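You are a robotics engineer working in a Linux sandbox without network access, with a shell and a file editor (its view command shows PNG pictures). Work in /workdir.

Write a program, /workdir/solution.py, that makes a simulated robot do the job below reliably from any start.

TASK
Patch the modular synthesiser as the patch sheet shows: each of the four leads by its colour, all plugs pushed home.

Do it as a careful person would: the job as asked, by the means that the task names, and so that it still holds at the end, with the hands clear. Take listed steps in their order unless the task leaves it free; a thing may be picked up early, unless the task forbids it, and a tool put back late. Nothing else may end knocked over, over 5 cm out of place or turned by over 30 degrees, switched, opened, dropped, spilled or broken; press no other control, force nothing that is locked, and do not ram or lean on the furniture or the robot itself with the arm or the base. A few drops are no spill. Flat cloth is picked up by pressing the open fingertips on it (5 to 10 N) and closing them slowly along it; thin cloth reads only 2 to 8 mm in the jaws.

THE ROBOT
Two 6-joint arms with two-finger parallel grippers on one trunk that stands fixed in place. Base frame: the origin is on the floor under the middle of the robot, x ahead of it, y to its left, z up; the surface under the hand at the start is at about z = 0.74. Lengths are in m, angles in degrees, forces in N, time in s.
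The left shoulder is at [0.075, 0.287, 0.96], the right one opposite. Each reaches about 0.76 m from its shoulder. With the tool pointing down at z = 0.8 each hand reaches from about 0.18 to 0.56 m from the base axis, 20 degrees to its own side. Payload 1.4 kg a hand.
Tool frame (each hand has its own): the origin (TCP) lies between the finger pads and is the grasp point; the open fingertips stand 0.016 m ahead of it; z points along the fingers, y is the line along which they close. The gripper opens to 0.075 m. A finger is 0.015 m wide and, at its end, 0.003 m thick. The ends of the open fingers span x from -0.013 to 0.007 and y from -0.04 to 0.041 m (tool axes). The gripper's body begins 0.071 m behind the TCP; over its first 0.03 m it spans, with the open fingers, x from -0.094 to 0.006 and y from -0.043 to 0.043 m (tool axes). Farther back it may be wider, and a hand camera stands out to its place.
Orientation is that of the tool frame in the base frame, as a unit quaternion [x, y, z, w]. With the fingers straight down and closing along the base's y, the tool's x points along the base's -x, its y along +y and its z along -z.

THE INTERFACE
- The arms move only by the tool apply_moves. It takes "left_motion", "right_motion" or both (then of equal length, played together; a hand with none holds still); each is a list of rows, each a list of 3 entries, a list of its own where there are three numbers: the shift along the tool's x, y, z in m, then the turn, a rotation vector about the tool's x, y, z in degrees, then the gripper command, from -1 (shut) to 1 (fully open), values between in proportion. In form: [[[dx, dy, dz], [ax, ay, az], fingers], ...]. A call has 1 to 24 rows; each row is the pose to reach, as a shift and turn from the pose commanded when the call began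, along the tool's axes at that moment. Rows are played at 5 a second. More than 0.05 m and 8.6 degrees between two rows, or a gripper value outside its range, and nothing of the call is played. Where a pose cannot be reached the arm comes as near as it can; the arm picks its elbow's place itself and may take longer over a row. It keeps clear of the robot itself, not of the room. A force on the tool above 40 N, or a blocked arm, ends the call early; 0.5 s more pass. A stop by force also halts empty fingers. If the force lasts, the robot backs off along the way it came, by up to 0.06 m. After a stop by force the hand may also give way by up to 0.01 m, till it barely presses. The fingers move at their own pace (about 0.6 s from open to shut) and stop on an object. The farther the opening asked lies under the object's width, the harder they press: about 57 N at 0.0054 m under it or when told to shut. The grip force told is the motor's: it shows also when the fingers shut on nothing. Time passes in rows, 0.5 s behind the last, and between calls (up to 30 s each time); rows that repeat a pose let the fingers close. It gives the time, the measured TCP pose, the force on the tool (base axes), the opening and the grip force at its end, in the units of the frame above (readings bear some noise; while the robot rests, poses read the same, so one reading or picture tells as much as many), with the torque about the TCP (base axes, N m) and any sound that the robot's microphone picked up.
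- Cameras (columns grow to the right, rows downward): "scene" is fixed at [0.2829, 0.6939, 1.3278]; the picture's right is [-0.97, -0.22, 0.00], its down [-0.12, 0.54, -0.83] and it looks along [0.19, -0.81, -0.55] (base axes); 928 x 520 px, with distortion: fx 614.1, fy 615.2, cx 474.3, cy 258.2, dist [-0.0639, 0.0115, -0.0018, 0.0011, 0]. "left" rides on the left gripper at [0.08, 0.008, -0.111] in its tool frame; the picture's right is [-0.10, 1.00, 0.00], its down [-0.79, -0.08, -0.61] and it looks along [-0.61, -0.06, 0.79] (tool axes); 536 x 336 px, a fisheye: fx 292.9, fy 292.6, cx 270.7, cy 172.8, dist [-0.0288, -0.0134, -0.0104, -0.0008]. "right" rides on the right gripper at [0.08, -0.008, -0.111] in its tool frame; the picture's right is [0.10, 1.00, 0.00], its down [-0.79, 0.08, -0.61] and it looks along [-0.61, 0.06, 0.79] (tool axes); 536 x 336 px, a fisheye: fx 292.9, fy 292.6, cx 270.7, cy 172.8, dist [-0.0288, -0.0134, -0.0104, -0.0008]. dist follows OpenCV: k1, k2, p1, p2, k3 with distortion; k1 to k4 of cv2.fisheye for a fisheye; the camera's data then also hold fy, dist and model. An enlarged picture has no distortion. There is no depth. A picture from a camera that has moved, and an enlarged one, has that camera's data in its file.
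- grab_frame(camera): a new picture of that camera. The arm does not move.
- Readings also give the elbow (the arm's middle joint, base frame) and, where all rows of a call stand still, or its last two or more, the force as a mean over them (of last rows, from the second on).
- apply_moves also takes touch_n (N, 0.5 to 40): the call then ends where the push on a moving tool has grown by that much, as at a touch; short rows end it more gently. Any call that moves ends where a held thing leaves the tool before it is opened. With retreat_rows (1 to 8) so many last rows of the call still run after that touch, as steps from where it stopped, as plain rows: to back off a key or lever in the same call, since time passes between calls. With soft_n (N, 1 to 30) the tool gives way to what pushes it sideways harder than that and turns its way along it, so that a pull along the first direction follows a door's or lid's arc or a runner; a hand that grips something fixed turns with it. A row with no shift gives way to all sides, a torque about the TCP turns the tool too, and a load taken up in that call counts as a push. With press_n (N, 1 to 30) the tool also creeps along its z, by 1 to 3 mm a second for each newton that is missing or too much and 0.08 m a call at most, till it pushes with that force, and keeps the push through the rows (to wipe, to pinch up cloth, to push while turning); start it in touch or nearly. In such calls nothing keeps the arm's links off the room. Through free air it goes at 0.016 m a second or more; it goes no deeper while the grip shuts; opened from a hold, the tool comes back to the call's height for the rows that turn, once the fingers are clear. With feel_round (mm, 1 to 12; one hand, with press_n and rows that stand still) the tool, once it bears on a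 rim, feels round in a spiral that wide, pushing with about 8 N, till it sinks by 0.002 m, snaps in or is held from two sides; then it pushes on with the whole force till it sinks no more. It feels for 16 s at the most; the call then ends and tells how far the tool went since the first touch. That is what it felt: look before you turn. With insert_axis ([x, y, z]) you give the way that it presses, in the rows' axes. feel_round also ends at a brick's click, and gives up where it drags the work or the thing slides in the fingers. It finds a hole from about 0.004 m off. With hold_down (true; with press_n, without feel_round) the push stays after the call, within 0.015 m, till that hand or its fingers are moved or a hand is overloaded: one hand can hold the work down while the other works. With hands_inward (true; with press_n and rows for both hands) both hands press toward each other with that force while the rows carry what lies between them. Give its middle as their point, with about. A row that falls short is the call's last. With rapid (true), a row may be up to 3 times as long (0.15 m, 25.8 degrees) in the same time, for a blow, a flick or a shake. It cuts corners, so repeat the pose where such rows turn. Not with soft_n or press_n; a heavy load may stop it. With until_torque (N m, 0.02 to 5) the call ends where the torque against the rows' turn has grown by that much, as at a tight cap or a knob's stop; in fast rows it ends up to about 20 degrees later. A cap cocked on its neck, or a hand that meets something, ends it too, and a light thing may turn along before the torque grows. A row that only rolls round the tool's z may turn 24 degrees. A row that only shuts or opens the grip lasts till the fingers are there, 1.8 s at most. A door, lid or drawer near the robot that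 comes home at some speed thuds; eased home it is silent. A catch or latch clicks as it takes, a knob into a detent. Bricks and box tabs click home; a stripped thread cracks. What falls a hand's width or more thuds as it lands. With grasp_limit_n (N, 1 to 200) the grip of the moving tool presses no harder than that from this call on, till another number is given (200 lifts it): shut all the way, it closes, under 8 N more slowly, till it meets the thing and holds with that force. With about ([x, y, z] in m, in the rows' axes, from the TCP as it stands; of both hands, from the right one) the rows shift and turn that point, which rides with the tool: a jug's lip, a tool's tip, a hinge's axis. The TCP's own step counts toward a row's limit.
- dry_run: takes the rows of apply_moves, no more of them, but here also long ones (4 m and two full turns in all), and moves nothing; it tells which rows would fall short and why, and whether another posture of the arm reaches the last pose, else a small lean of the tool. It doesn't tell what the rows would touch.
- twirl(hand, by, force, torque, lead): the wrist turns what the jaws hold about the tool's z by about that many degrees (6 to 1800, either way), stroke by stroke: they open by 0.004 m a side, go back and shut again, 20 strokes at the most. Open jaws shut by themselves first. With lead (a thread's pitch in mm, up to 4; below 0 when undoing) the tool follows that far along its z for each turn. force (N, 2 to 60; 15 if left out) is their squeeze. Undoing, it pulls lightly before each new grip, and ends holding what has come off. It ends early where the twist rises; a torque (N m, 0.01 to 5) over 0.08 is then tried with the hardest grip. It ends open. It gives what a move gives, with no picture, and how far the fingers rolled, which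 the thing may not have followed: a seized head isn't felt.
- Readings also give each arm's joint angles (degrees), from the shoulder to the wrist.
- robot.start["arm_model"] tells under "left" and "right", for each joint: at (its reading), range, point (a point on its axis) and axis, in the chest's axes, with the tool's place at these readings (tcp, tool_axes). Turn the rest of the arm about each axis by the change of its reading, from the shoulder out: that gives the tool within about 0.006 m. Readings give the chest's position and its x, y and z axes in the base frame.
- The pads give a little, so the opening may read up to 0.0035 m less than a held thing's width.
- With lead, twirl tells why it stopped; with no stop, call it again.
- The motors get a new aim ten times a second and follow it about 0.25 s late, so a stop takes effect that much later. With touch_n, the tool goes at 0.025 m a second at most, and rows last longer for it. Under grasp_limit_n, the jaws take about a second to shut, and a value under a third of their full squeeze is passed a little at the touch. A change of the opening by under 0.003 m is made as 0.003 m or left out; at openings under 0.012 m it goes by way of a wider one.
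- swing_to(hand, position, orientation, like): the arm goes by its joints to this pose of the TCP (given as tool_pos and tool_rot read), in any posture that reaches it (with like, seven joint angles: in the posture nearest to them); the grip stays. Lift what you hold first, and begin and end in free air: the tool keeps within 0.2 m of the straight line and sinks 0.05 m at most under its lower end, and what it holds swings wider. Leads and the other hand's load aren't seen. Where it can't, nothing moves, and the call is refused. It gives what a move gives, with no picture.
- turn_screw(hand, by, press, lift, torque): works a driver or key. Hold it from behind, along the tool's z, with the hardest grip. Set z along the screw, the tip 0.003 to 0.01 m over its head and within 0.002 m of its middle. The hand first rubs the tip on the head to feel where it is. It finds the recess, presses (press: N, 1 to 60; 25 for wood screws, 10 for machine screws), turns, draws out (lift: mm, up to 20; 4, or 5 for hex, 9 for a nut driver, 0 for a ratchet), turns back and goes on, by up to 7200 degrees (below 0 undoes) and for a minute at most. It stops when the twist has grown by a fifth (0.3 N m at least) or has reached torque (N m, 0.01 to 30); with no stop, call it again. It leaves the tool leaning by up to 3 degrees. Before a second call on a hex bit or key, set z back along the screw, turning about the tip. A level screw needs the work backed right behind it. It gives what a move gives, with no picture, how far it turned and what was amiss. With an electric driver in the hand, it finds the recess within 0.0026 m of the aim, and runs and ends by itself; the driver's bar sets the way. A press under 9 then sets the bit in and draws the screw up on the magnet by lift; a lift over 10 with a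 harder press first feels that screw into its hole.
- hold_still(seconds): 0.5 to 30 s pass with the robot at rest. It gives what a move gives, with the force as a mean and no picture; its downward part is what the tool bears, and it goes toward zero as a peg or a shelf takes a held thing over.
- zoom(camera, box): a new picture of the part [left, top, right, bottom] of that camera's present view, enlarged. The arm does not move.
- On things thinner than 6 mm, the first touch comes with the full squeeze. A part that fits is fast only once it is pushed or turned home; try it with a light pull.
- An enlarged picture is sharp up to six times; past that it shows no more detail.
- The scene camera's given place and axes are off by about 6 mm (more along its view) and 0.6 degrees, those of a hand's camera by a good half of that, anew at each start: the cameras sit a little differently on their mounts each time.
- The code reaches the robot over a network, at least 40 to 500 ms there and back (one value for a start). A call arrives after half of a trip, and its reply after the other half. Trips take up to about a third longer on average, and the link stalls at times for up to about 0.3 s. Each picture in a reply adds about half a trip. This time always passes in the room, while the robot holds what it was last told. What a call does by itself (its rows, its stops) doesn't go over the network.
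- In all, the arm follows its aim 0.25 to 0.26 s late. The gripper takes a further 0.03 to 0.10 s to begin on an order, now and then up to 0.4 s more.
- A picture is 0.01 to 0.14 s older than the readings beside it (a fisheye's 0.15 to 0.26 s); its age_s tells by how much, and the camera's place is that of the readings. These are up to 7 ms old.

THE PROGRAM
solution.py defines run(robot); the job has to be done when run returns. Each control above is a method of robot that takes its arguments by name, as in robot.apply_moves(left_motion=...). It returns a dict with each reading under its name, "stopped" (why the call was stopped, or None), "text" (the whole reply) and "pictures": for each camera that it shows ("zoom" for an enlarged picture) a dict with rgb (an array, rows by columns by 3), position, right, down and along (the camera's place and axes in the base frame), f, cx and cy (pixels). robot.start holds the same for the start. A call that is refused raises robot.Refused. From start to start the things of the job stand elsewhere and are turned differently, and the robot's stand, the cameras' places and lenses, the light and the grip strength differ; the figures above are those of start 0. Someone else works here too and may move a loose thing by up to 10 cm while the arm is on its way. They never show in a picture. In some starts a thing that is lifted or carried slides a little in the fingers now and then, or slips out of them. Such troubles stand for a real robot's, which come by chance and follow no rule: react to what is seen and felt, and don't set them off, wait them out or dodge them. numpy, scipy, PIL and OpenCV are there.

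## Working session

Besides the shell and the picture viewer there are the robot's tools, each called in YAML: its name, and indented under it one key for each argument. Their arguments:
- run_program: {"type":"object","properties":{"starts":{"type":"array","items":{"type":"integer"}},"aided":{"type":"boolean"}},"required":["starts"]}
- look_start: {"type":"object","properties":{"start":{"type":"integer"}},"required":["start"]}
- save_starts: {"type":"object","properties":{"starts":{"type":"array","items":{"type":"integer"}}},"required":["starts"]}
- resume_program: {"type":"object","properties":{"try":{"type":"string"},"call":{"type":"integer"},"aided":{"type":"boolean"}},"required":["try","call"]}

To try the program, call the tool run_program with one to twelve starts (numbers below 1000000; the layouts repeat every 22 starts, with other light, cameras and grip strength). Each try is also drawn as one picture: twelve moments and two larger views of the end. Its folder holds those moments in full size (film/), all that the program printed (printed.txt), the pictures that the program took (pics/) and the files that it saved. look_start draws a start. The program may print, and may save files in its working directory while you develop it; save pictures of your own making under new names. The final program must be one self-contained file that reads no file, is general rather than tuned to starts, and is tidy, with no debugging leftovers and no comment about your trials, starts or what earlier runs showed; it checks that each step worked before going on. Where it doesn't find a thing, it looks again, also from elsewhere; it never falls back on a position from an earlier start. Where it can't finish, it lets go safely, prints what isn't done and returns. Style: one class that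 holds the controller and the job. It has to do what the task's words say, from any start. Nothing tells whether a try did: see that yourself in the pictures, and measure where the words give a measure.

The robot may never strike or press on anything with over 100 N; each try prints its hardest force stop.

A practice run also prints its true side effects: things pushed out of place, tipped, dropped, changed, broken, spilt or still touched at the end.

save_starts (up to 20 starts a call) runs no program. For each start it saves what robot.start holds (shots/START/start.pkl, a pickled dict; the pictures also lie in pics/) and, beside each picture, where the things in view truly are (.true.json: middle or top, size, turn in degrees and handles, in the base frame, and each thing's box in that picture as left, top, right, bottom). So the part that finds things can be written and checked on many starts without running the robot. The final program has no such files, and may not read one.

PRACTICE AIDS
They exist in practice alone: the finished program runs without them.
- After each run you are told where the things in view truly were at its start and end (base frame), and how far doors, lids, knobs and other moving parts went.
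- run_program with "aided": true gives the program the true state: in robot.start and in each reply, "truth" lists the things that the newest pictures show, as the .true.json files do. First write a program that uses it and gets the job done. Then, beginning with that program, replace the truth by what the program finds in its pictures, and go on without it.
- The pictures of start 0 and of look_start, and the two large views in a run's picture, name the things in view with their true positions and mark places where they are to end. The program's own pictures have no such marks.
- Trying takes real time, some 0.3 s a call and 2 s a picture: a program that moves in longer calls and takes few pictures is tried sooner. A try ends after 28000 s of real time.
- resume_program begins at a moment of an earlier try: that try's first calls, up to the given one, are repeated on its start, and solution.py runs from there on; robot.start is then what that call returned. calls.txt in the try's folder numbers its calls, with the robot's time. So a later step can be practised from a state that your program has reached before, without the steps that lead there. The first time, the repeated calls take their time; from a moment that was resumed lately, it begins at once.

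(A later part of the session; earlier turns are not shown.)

```bash
cd /workdir && ls && wc -l src/*.py && cat src/0_head.py src/a_geom.py
```

```text
__pycache__
bench.py
bench2.py
build.sh
cal.pkl
dev.py
devlog.py
e1.py
e2.py
e3.py
ed.py
kin.py
lay.py
mont.py
ms.py
pics
rect.py
runs
rv.py
shots
sm.py
solution.py
src
start0
t1.py
t10.py
t11.py
t12.py
t13.py
t14.py
t15.py
t16.py
t17.py
t18.py
t19.py
t2.py
t20.py
t21.py
t22.py
t23.py
t24.py
t25.py
t26.py
t27.py
t3.py
t4.py
t5.py
t6.py
t7.py
t8.py
t8b.py
t9.py
tc.py
tr.sh
tt.sh
tv.py
view
x1.py
x2.py
x3.py
   59 src/0_head.py
   60 src/a_geom.py
  216 src/b_panel.py
  185 src/c_plugs.py
  123 src/d_arms.py
  670 src/e_job.py
 1313 total
from itertools import islice, product
from types import SimpleNamespace

import cv2
import numpy as np
from numpy.linalg import inv, norm
from scipy import ndimage
from scipy.optimize import least_squares
from scipy.spatial.transform import Rotation

TABLE_Z = 0.74
PANEL_Z = 0.798
PANEL_DEPTH = 0.13
MODULE_WIDTH = 0.06
KNOB_X = 0.0225
RING_RADIUS = 0.00525
JACKS = {name: np.array([x, y, 0.0]) for name, x, y in [
    ("OSCILLATOR RAMP", -0.012, 0.135), ("OSCILLATOR PULSE", -0.012, 0.105), ("OSCILLATOR PITCH", -0.045, 0.12),
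    ("FILTER IN", -0.012, 0.075), ("FILTER OUT", -0.012, 0.045), ("FILTER CUTOFF", -0.045, 0.06),
    ("WAVE SINE", -0.012, 0.015), ("WAVE STEP", -0.012, -0.015),
    ("ENVELOPE GATE", -0.012, -0.045), ("ENVELOPE OUT", -0.012, -0.075),
    ("AMPLIFIER IN", -0.012, -0.105), ("AMPLIFIER OUT", -0.012, -0.135), ("AMPLIFIER LEVEL", -0.045, -0.12)]}
MODULE_COLOURS = np.array([[180, 191, 203], [70, 73, 82], [143, 184, 206], [197, 197, 168], [74, 85, 100]], float)
RING_COLOUR = np.array([122, 134, 146.])
SCREW_COLOUR = np.array([178, 187, 198.])
CASE_COLOUR = np.array([30, 33, 35.])
CHEEK_COLOUR = np.array([150, 110, 90.])
PAPER_COLOUR = np.array([210, 213, 205.])



COLOURS = ("red", "blue", "yellow", "green")
PIN_LENGTH = 0.014
BARREL_LENGTH = 0.026
BARREL_RADIUS = 0.0051
# A plug's outline. Sides: distance from the barrel's face, radius, taper. Rims: distance, radius, offset, facing.
PLUG_SIDES = np.array([[along, BARREL_RADIUS, 0] for along in np.linspace(0.002, 0.0245, 16)]
                      + [[0.0006, 0.00485, -0.4], [0.0275, 0.0034, 0], [0.0287, 0.0034, 0], [0.031, 0.003, 0]])
PLUG_RIMS = np.array([[0, 0.00455, side, -1] for side in np.linspace(0.0021, 0.0039, 6)]
                     + [[0.026, 0.0047, side, 1] for side in (0.0038, 0.004, 0.0042)])

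MAP_CORNER, MAP_CELL, MAP_SHAPE = np.array([0.15, -0.5, TABLE_Z + 0.002]), 0.004, (110, 250)

SIDES = {"left": 1, "right": -1}
OTHER = {"left": "right", "right": "left"}
STIFFNESS = np.array([80, 80, 80, 10, 10, 10.])
GREATEST_LAG = 0.195
GREATEST_TWIST = 0.39
FULL_WIDTH = 0.075
PICK_WIDTH = 0.022
CAGE_WIDTH = 0.0135
FINGERTIP = 0.016
GRIP_PLACE = 0.011
PICK_PITCH = -30
BENCH_EDGE, BENCH_TOP = 0.17, 0.87
WIDE_BOX = [100, 0, 436, 336]
FINGER_BOX = [165, 60, 375, 270]
PANEL_BOX = [150, 0, 390, 240]
PLUG_BOX = [210, 90, 330, 210]
# ---------------------------------------------------------------- geometry

def frame(position=(0, 0, 0), rotation=np.eye(3)):
    """The 4 x 4 pose of a position and a rotation matrix."""
    pose = np.eye(4)
    pose[:3, :3], pose[:3, 3] = rotation, position
    return pose


def turn(vector):
    """The rotation matrix of a rotation vector in radians."""
    return cv2.Rodrigues(np.array(vector, float))[0]


def turn_vector(rotation):
    return Rotation.from_matrix(rotation).as_rotvec()


def flat_frame(position, heading):
    """A level frame whose x axis has this heading in degrees."""
    return frame(position, turn([0, 0, np.radians(heading)]))


def heading_of(pose):
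    return np.degrees(np.arctan2(pose[1, 0], pose[0, 0]))


def shifted(pose, shift):
    return frame(pose[:3, 3] + shift, pose[:3, :3])


def nudged(pose, step, centre):
    """The pose shifted by step[:3] and turned by step[3:] about a centre, in its parent's axes."""
    rotation = turn(step[3:])
    return frame(centre + rotation @ (pose[:3, 3] - centre) + step[:3], rotation @ pose[:3, :3])


def offset(pose, other, centre):
    """The step that nudges the other pose onto this one."""
    change = pose @ inv(other)
    return np.r_[placed(change, centre) - centre, turn_vector(change[:3, :3])]


def placed(pose, points):
    return np.asarray(points) @ pose[:3, :3].T + pose[:3, 3]


def unit(vectors):
    return vectors / (norm(vectors, axis=-1, keepdims=True) + 1e-12)


def grid(*axes):
    return np.stack(np.meshgrid(*axes, indexing="ij"), -1).reshape(-1, len(axes))




def levelled(panel):
    """A measured pose of the panel, set level at its known height."""
    return flat_frame([*panel[:2, 3], PANEL_Z], heading_of(panel))
```

```bash
cd /workdir && cat src/b_panel.py src/c_plugs.py
```

```text
# ---------------------------------------------------------------- pictures

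def camera_pose(picture):
    axes = np.transpose([picture["right"], picture["down"], picture["along"]])
    return frame(picture["position"], Rotation.from_matrix(axes).as_matrix())


def project(view, points):
    """The pixels of points given in the camera's frame."""
    return points[..., :2] / np.maximum(points[..., 2:], 1e-3) * view.f + view.centre


def sample(image, pixels):
    """The image at an array of pixels, and which of them lie inside it."""
    flat = pixels.reshape(-1, 2).T[::-1]
    layers = [ndimage.map_coordinates(layer, flat, order=1, cval=np.nan) for layer in np.atleast_3d(image).transpose(2, 0, 1)]
    values = np.stack(layers, -1).reshape(*pixels.shape[:-1], len(layers))
    return np.nan_to_num(values), ~np.isnan(values[..., 0])


def opponents(rgb, colour_gain):
    """Brightness and two colour differences of an array of colours."""
    red, green, blue = np.moveaxis(np.asarray(rgb, np.float32), -1, 0)
    return np.stack([(red + green + blue) / 3, colour_gain * (red - blue), colour_gain * (green - (red + blue) / 2)], -1)


def fit_outline(view, pose, outline, find_edges, reaches, spread):
    """Move a pose in the camera's frame till its outline lies on the picture's edges.

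    outline(pose) gives points and outward directions in the camera's frame, find_edges gives each point's
    distance to its edge in pixels (nan where there is none), and spread is how far the first pose may be off
    along and about its own axes. Returns the pose and which points found their edge.
    """
    first = pose
    axes = np.kron(np.eye(2), first[:3, :3])
    prior = np.diag(1 / np.asarray(spread)) @ axes.T
    for reach in reaches:
        points, outward = outline(pose)
        pixels = project(view, points)
        along = project(view, points + 1e-5 * np.cross(outward[0], outward[1])) - pixels
        normals = unit(along[:, ::-1] * [1, -1])
        normals *= np.sign(np.sum(normals * (project(view, points + 1e-5 * outward[0]) - pixels), 1, keepdims=True))
        gaps = find_edges(pixels, normals, reach)
        seen = ~np.isnan(gaps)
        if seen.sum() < 12:
            return pose, np.zeros(len(gaps), bool)
        targets = (pixels + normals * np.nan_to_num(gaps)[:, None])[seen]

        def misses(trial):
            return np.sum((project(view, outline(trial)[0][seen]) - targets) * normals[seen], 1)

        for scale in np.geomspace(reach / 2, max(reach / 8, reaches[-1] / 4), 4):
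            centre = first[:3, 3]
            miss = misses(pose)
            slopes = np.stack([misses(nudged(pose, step, centre)) - miss for step in 1e-6 * np.eye(6)], 1) / 1e-6
            weights = 1 / (1 + (miss / scale) ** 2) / (3 * scale)
            rows = np.vstack([slopes * weights[:, None], prior])
            wanted = -np.r_[miss * weights, prior @ offset(pose, first, centre)]
            pose = nudged(pose, np.linalg.lstsq(rows, wanted, rcond=None)[0], centre)
    seen[seen] = np.abs(misses(pose)) < reaches[-1] / 2
    return pose, seen


def step_edges(view, pixels, normals, reach, steps, least):
    """How far along each normal the picture shows the expected colour step; nan where it shows none."""
    half = int(np.ceil(reach))
    span = np.arange(-half - 2, half + 3.0)
    side = normals[:, ::-1] * [1, -1]
    lines = pixels[:, None] + span[:, None] * normals[:, None]
    profile, inside = sample(view.rgb, np.stack([lines + k * side[:, None] for k in (-1, 0, 1)]))
    profile = opponents(profile.mean(0), 2)
    change = profile[:, 2:] - profile[:, :-2]
    expected = opponents(steps, 2)
    size = norm(expected, axis=1)
    response = np.sum(change * unit(expected)[:, None], 2)
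    likeness = response / (norm(change, axis=2) + 1e-6)
    rating = np.minimum(response / size[:, None], 0.8) * (likeness > 0.8) * (1 - 0.4 * (span[1:-1] / (half + 1)) ** 2)
    peaks = (response[:, 1:-1] >= response[:, :-2]) & (response[:, 1:-1] >= response[:, 2:])
    best = np.argmax(rating[:, 1:-1] * peaks, 1) + 1
    each = np.arange(len(best))
    before, at, after = (response[each, best + k] for k in (-1, 0, 1))
    gaps = span[best + 1] + 0.5 * (after - before) / np.maximum(2 * at - before - after, 1e-6)
    clear = sample(view.clear, pixels)[0][:, 0] > 0.5
    good = inside.all((0, 2)) & clear & peaks[each, best - 1] & (rating[each, best] > least)
    return np.where(good, gaps, np.nan)


# ---------------------------------------------------------------- the panel, and its drawing on the patch sheet

def module_colour(y):
    return MODULE_COLOURS[np.clip(((0.15 - np.asarray(y)) / MODULE_WIDTH).astype(int), 0, 4)]


def panel_edges(solid):
    """Points on the panel's printed edges, the directions across them, and the colour steps that way."""
    points, across, steps = [], [], []
    for x, y in grid(np.linspace(-0.062, 0.062, 32), [-0.09, -0.03, 0.03, 0.09]):
        points.append([x, y, 0])
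        across.append([0, 1, 0])
        steps.append(module_colour(y + 0.01) - module_colour(y - 0.01))
    for y in np.arange(-0.1475, 0.15, 0.005):
        for x in (-PANEL_DEPTH / 2, PANEL_DEPTH / 2):
            if not solid or x < 0 or module_colour(y).mean() < 128:
                points.append([x, y, 0])
                across.append([np.sign(x), 0, 0])
                steps.append((CASE_COLOUR if solid and x < 0 else PAPER_COLOUR) - module_colour(y))
    discs = [(place, RING_RADIUS, RING_COLOUR, 20) for place in JACKS.values()]
    discs += [([x, y + side, 0], 0.0025, SCREW_COLOUR, 8) for x, y, side in grid([-0.0612, 0.0612], [0.06, -0.12], [-0.022, 0.022])]
    for place, radius, colour, count in discs:
        for angle in np.arange(count) * 2 * np.pi / count:
            across.append([np.cos(angle), np.sin(angle), 0])
            points.append(place + radius * np.array(across[-1]))
            steps.append(module_colour(place[1]) - colour)
    return np.array(points), np.array(across, float), np.array(steps, float)


def panel_patches(solid):
    """Points on and around the panel with their colours, for a rough match."""
    ys = (0.06 * np.arange(-2, 3)[:, None] + [-0.023, -0.008, 0.008, 0.023]).ravel()
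    top = grid([-0.057, -0.035, -0.003, 0.005, 0.04], ys, [0])
    parts = [(top, module_colour(top[:, 1]))]
    knobs = grid([KNOB_X - 0.004, KNOB_X + 0.004], (0.06 * np.arange(-2, 3)[:, None] + [-0.004, 0.004]).ravel(), [0])
    if solid:
        parts += [(grid([-0.065], ys, [-0.008, -0.04]), CASE_COLOUR),
                  (grid(np.linspace(-0.06, 0.06, 6), [-0.157, 0.157], [0.002]), CHEEK_COLOUR)]
    else:
        parts += [(knobs, CASE_COLOUR), (grid([-0.069, 0.069], ys, [0]), PAPER_COLOUR)]
    return np.vstack([p for p, _ in parts]), np.vstack([np.broadcast_to(c, p.shape) for p, c in parts])


def likeness_to_panel(view, poses, solid):
    """How well the picture's colours match the panel at each of many poses in the camera's frame."""
    points, colours = panel_patches(solid)
    model = opponents(colours, 2.5)
    image = opponents(cv2.GaussianBlur(view.rgb, (0, 0), 2), 2.5)
    scores = []
    for chunk in np.array_split(poses, len(poses) // 1000 + 1):
        pixels = project(view, points @ chunk[:, :3, :3].transpose(0, 2, 1) + chunk[:, None, :3, 3])
        kept = np.clip(pixels, 0, np.array(image.shape[1::-1]) - 1)
        column, row = np.moveaxis(np.rint(kept).astype(int), -1, 0)
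        weight = ((kept == pixels).all(-1) * view.clear[row, column])[..., None]
        count = weight.sum(1, keepdims=True) + 1e-6
        found, wanted = ((values - (values * weight).sum(1, keepdims=True) / count) * weight for values in (image[row, column], model))
        match = (found * wanted).sum((1, 2)) / np.sqrt(((found ** 2).sum((1, 2)) + 1e3) * ((wanted ** 2).sum((1, 2)) + 1e3))
        scores.append(match * np.minimum(count[:, 0, 0] / len(points), 0.7) ** 0.25)
    return np.concatenate(scores)


def scattered(pose, spread, count, random):
    """Poses strewn about one: shifted along its own axes, and turned about the camera."""
    poses = np.tile(pose, (count, 1, 1))
    steps = random.normal(size=(count, 9)) * np.repeat(spread, 3)
    steps[0] = 0
    own, seen = (Rotation.from_rotvec(steps[:, k:k + 3]).as_matrix() for k in (3, 6))
    poses[:, :3, :3] = seen @ pose[:3, :3] @ own
    poses[:, :3, 3] = (seen @ (pose[:3, 3] + steps[:, :3])[..., None])[..., 0]
    return poses


def fit_panel(view, pose, solid, reaches, spread=(0.02, 0.1)):
    """The panel's exact pose in the camera's frame from a near one, with the number of jack rings that confirm it."""
    points, across, steps = panel_edges(solid)

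    def outline(trial):
        return placed(trial, points), (across @ trial[:3, :3].T, trial[:3, 2])

    def find_edges(pixels, normals, reach):
        ring = np.arange(len(points)) >= len(points) - 20 * len(JACKS) - 64
        gaps = step_edges(view, pixels, normals, reach, steps, 0.15)
        return np.where(ring & (reach > 8), np.nan, gaps)

    pose, seen = fit_outline(view, pose, outline, find_edges, reaches, np.repeat(spread, 3))
    rings = seen[-20 * len(JACKS) - 64:-64].reshape(-1, 20).sum(1)
    return pose, int((rings >= 10).sum()), int(seen.sum())


def match_panel(view, guesses, solid, doubt=1.0):
    """The panel's pose in the camera's frame, sought about the likeliest of the guesses; None if it isn't seen."""
    random = np.random.default_rng(0)
    scores = likeness_to_panel(view, guesses, solid)
    best, best_count = None, 0
    for _ in range(4):
        pose = guesses[np.argmax(scores)]
        scores = np.where(norm(guesses[:, :3, 3] - pose[:3, 3], axis=1) < 0.03, -1, scores)
        for scale in doubt * np.array([1, 1, 0.6, 0.4, 0.25, 0.15]):
            poses = scattered(pose, scale * np.array([0.005, 0.025, 0.03]), 600, random)
            pose = poses[np.argmax(likeness_to_panel(view, poses, solid))]
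        pose, rings, count = fit_panel(view, pose, solid, (16, 12, 8, 5, 3, 2))
        if (rings >= 3 or count >= 250) and count > best_count:
            best, best_count = pose, count
        if rings >= 5 or count >= 300:
            break
    return best


def read_sheet(view, drawing):
    """The two jacks that the sheet's drawing marks with each colour; None unless all of them show."""
    places = np.array(list(JACKS.values()))
    dots = places[:, None] + grid(*[[-0.003, 0, 0.003]] * 2, [0])
    colours = sample(view.rgb, project(view, placed(drawing, dots)))[0]
    patch = {colour: [name for name, share in zip(JACKS, (tint_of(colours, colour) > 0.4).mean(1)) if share > 0.7]
             for colour in COLOURS}
    return patch if all(len(names) == 2 for names in patch.values()) else None


def hand_mask(view, width):
    """1 where a hand camera's picture is not covered by its own gripper."""
    clear = np.ones(view.rgb.shape[:2], np.float32)
    finger = np.array([[0.008, -0.002, 0.018], [-0.014, -0.002, 0.018], [0.008, 0.005, 0.018], [0.008, -0.002, -0.07],
                       [0.008, 0.034, -0.06], [-0.094, -0.002, -0.07], [-0.094, 0.02, -0.07]]) + [0, width / 2, 0]
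    for part in (finger, finger * [1, -1, 1], grid([0.012, -0.094], [-0.06, 0.06], [-0.068, -0.12])):
        pixels = project(view, placed(view.tool, part))
        cv2.fillConvexPoly(clear, cv2.convexHull(np.clip(pixels, -9999, 9999).astype(np.int32)), 0)
    return clear




# ---------------------------------------------------------------- the fingers

def finger_edges(width):
    """Points on the outline of the two fingertips as their camera sees them, the directions out of it and across both."""
    outer = [[0.005, 0.00333 + 0.178 * (FINGERTIP - z), z, 0, 1, 0.178, 1, 0, 0] for z in np.linspace(0.001, 0.015, 20)]
    inner = [[x, 0, FINGERTIP, 0, -1, 0, 0, 0, 1] for x in np.linspace(-0.005, 0.004, 16)]
    end = [[0.006, y, FINGERTIP + 0.0003, 0, 0, 1, 1, 0, 0] for y in np.linspace(0.0012, 0.002, 4)]
    one = np.array(outer + inner + end) + np.eye(9)[1] * width / 2
    return np.split(np.vstack([one, one * np.tile([1, -1, 1], 3)]), 3, axis=1)


def fit_fingers(view, width):
    """The tool's pose in its camera's frame, from the open fingertips; None if they don't stand out."""
    points, outward, across = finger_edges(width)
    grey = cv2.GaussianBlur(view.rgb.mean(2), (0, 0), 1.5)
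    shifts = grid(*[np.arange(-0.012, 0.0121, 0.0005)] * 2, [-0.006, -0.003, 0, 0.003, 0.006])
    inside, outside = (sample(grey, project(view, placed(view.tool, points + gap * outward) + shifts[:, None]))[0][..., 0]
                       for gap in (-0.0007, 0.0007))
    best = shifts[np.argmax(np.clip((outside - inside) / (outside + inside + 10), -0.1, 0.15).sum(1))]

    def outline(trial):
        return placed(trial, points), (outward @ trial[:3, :3].T, across @ trial[:3, :3].T)

    def find_edges(pixels, normals, reach):
        return falling_edges(-np.log(grey + 10), pixels, normals, reach, 0.06)

    pose, seen = fit_outline(view, shifted(view.tool, best), outline, find_edges, (6, 4, 3, 2), [0.01] * 3 + [0.015] * 3)
    return pose if seen.mean() > 0.7 else None


# ---------------------------------------------------------------- the plugs

def tint_of(rgb, colour):
    """About 1 where a picture has a lead's colour, and under a half elsewhere."""
    red, green, blue = np.moveaxis((rgb + 3) / (rgb.sum(-1, keepdims=True) + 9), -1, 0)
    if colour == "red":
        return (red - green - 0.03) / 0.34
    if colour == "yellow":
        return (np.minimum(red, green) - blue - 0.09) / 0.2
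    if colour == "green":
        return (green - np.maximum(red + 0.075, blue)) / 0.19
    return (blue - green) / 0.28


def falling_edges(field, pixels, normals, reach, least):
    """How far along each normal a field falls most steeply; nan where it hardly falls."""
    half = int(np.ceil(reach))
    span = np.arange(-half - 2, half + 3.0)
    lines = pixels[:, None] + span[:, None] * normals[:, None]
    profile, inside = sample(field, np.stack([lines + k * normals[:, None, ::-1] * [1, -1] for k in (-1, 0, 1)]))
    profile = profile.mean(0)[..., 0]
    fall = profile[:, :-2] - profile[:, 2:]
    best = np.argmax(fall[:, 1:-1], 1) + 1
    before, at, after = (fall[np.arange(len(best)), best + k] for k in (-1, 0, 1))
    gaps = span[best + 1] + 0.5 * (after - before) / np.maximum(2 * at - before - after, 1e-6)
    return np.where(inside.all((0, 2)) & (at > least) & (at >= np.maximum(before, after)), gaps, np.nan)


def on_table(view, pixels, height):
    """Where the rays through these pixels come down to a height over the table."""
    rays = np.c_[(pixels - view.centre) / view.f, np.ones(len(pixels))] @ view.pose[:3, :3].T
    reach = (view.pose[2, 3] - TABLE_Z - height) / np.maximum(-rays[:, 2:], 1e-3)
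    return view.pose[:3, 3] + reach * rays


def plug_outline(pose):
    """A plug's coloured outline as a camera at the origin sees it. The pose's x runs from the barrel's face to the cable."""
    axis, face = pose[:3, 0], pose[:3, 3]
    toward = unit((face @ axis) * axis - face)
    sideways = np.cross(axis, toward)
    along, radius, slope = np.tile(PLUG_SIDES, (2, 1)).T[..., None]
    cosine = np.clip((slope * (face @ axis + along) + radius) / -(face @ toward), -0.95, 0.95)
    radial = cosine * toward + np.sqrt(1 - cosine ** 2) * np.repeat([1, -1], len(PLUG_SIDES))[:, None] * sideways
    normals = unit(radial + slope * axis)
    points = face + along * axis + radius * radial
    rim_along, rim_radius, rim_side, rim_way = np.vstack([PLUG_RIMS, PLUG_RIMS * [1, 1, -1, 1]]).T[..., None]
    near = np.sign(rim_way * (face @ axis + rim_along))
    rim_radial = rim_side / rim_radius * sideways + near * np.sqrt(1 - (rim_side / rim_radius) ** 2) * toward
    return (np.vstack([points, face + rim_along * axis + rim_radius * rim_radial]),
            (np.vstack([normals, rim_way * axis]), np.vstack([points, rim_radial])))


def fit_plug(view, tint, pose, spread):
    """A plug's exact pose in the camera's frame from a near one, and the share of its outline that confirms it."""
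    slides = np.linspace(-2.5, 2.5, 41)[:, None, None] * spread[0] * np.array([1, 0, 0])
    barrel, before = (sample(np.clip(tint, 0, 0.7), project(view, placed(pose, grid(stretch, [-0.002, 0, 0.002], [0]) + slides)))[0].mean((1, 2))
                      for stretch in (np.linspace(0.001, 0.008, 8), np.linspace(-0.008, -0.001, 8)))
    pose = pose @ frame(slides[np.argmax(barrel - before - 2 * np.abs(slides[:, 0, 0])), 0])
    field = tint * view.rgb.sum(2)
    level = np.median(sample(field, project(view, placed(pose, grid(np.linspace(0.003, 0.023, 9), [0], [0]))))[0])

    def find_edges(pixels, normals, reach):
        return falling_edges(field, pixels, normals, reach, 0.08 * max(level, 40))

    reaches = np.maximum(np.array([0.003, 0.0015, 0.0008, 0.0005]) * view.f / pose[2, 3], 3)
    pose, seen = fit_outline(view, pose, plug_outline, find_edges, reaches, spread)
    return pose, seen.mean()


def lying_plugs(view, colour, least):
    """The poses, in the base frame, of the plugs of a colour that lie on the table and show this share of their outline."""
    glint = int(0.003 * view.f / (view.pose[2, 3] - TABLE_Z + 0.04)) | 1
    tint = cv2.morphologyEx(tint_of(view.rgb, colour), cv2.MORPH_CLOSE, np.ones((glint, glint)))
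    marked = np.clip(2 * tint - 0.5, 0, 1) * view.clear
    cells = on_table(view, np.argwhere(marked > 0.5)[:, ::-1], BARREL_RADIUS)
    cells = np.unique(np.round(cells[(np.abs(cells[:, :2] - [0.38, 0]) < [0.25, 0.6]).all(1)] / 0.002), axis=0) * 0.002
    cells[:, 2] = TABLE_Z + BARREL_RADIUS

    def marks(points):
        return sample(marked, project(view, placed(inv(view.pose), points)))[0][..., 0]

    cells = cells[marks(cells[:, None] + grid(*[[-0.0025, 0, 0.0025]] * 2, [0])).mean(1) > 0.75][:2000]
    parts = [(grid(np.linspace(-0.011, 0.011, 6), [-0.0033, 0, 0.0033], [0]), 1.0),
             (grid(np.linspace(-0.010, 0.010, 4), [-0.0085, 0.0085], [0]), -0.6),
             (grid([-0.016, -0.02], [-0.003, 0, 0.003], [0]), -0.5),
             (grid([0.016, 0.02, 0.024], [0], [0]), 0.3),
             (grid([0.017, 0.021], [-0.0055, 0.0055], [0]), -0.3)]
    headings = np.arange(0, 360, 10)
    scores = np.array([sum(weight * marks(cells[:, None] + placed(flat_frame(0, heading), points)).mean(1)
                           for points, weight in parts) for heading in headings])
    plugs = []
    while scores.size and scores.max() > 0.9:
        heading, cell = np.unravel_index(np.argmax(scores), scores.shape)
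        scores[:, norm(cells - cells[cell], axis=1) < 0.011] = 0
        guess = inv(view.pose) @ flat_frame(cells[cell], headings[heading]) @ frame([-BARREL_LENGTH / 2, 0, 0])
        fits = [fit_plug(view, tint, shifted(guess, nearer * unit(-guess[:3, 3])), [0.003, 0.01, 0.006, 1e-4, 0.15, 0.3])
                for nearer in (0, 0.006, -0.006, 0.012, 0.018)]
        pose, share = max(fits, key=lambda fit: min(fit[1], 0.85))
        whole = sample(view.clear, project(view, placed(pose, [[-0.003, 0, 0], [0.034, 0, 0]])))[0].min() > 0.5
        pose = view.pose @ pose
        if share > least and whole and all(norm(middle_of(pose) - middle_of(other)) > 0.008 for other in plugs):
            plugs.append(pose)
    return plugs


def middle_of(plug):
    return placed(plug, [BARREL_LENGTH / 2, 0, 0])


def clutter_map(views, colour):
    """For each cell of the table map: 0 where the views show bare table or this lead, up to 1 where something else lies."""
    cells = grid(*(np.arange(count) * MAP_CELL for count in MAP_SHAPE), [0]) + MAP_CORNER
    seen, bare, taken = np.zeros((3, len(cells)), bool)
    for view in views:
        pixels = project(view, placed(inv(view.pose), cells))
        shown = sample(view.clear, pixels)[0][:, 0] > 0.5
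        rgb = sample(cv2.GaussianBlur(view.rgb, (0, 0), 2), pixels)[0]
        middle = shown & (np.abs(cells[:, :2] - [0.33, 0]) < [0.07, 0.2]).all(1)
        if middle.sum() < 100:
            continue
        ratio = np.log((rgb + 5) / (np.median(rgb[middle], 0) + 5))
        leads = {name: sample(cv2.dilate(tint_of(view.rgb, name), np.ones((7, 7))), pixels)[0][:, 0] > 0.55 for name in COLOURS}
        bare |= shown & (leads.pop(colour) | (np.ptp(ratio, axis=1) < 0.13) & (np.abs(ratio.mean(1)) < 0.6))
        taken |= shown & np.any(list(leads.values()), 0)
        seen |= shown
    other = ndimage.binary_opening((seen & ~bare).reshape(MAP_SHAPE), np.ones((3, 3)))
    return np.maximum(other | taken.reshape(MAP_SHAPE), 0.2 * ~seen.reshape(MAP_SHAPE))


def map_cells(points):
    return tuple(np.clip(np.rint((points - MAP_CORNER)[:, :2] / MAP_CELL).astype(int), 0, np.array(MAP_SHAPE) - 1).T)


def clutter_about(clutter, plug):
    """How much lies where tilted fingers go down on a plug at this pose."""
    room = grid(np.arange(-0.028, 0.09, MAP_CELL), np.arange(-0.028, 0.03, MAP_CELL), [0])
    weights = np.where(room[:, 0] < 0.05, 1, 0.3) * np.where(np.abs(room[:, 1]) < 0.021, 1, 0.3)
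    return weights @ clutter[map_cells(placed(plug, room))]


def plug_area(plug):
    """Points all over a plug and the first stretch of its cable."""
    return placed(plug, grid(np.arange(-PIN_LENGTH, 0.05, 0.001), [-0.004, 0, 0.004], [0]))


def snag_of(sightings, colour):
    """Where along the synthesiser's front a lead runs in that may be looped round a foot; None if it lies clear."""
    places = np.arange(-0.145, 0.146, 0.001)
    line = grid([-0.07], places, [TABLE_Z + 0.002 - PANEL_Z])
    tints = [sample(tint_of(view.rgb, colour) * view.clear, project(view, placed(pose, line)))[0][:, 0] for view, pose in sightings]
    stretches, count = ndimage.label(ndimage.binary_dilation(np.max(tints, 0) > 0.5, iterations=2))
    entries = sorted((places[stretches == index + 1].mean() for index in range(count)), key=abs)
    return None if count == 0 or count == 2 and abs(entries[1]) < 0.122 else entries[0]
```

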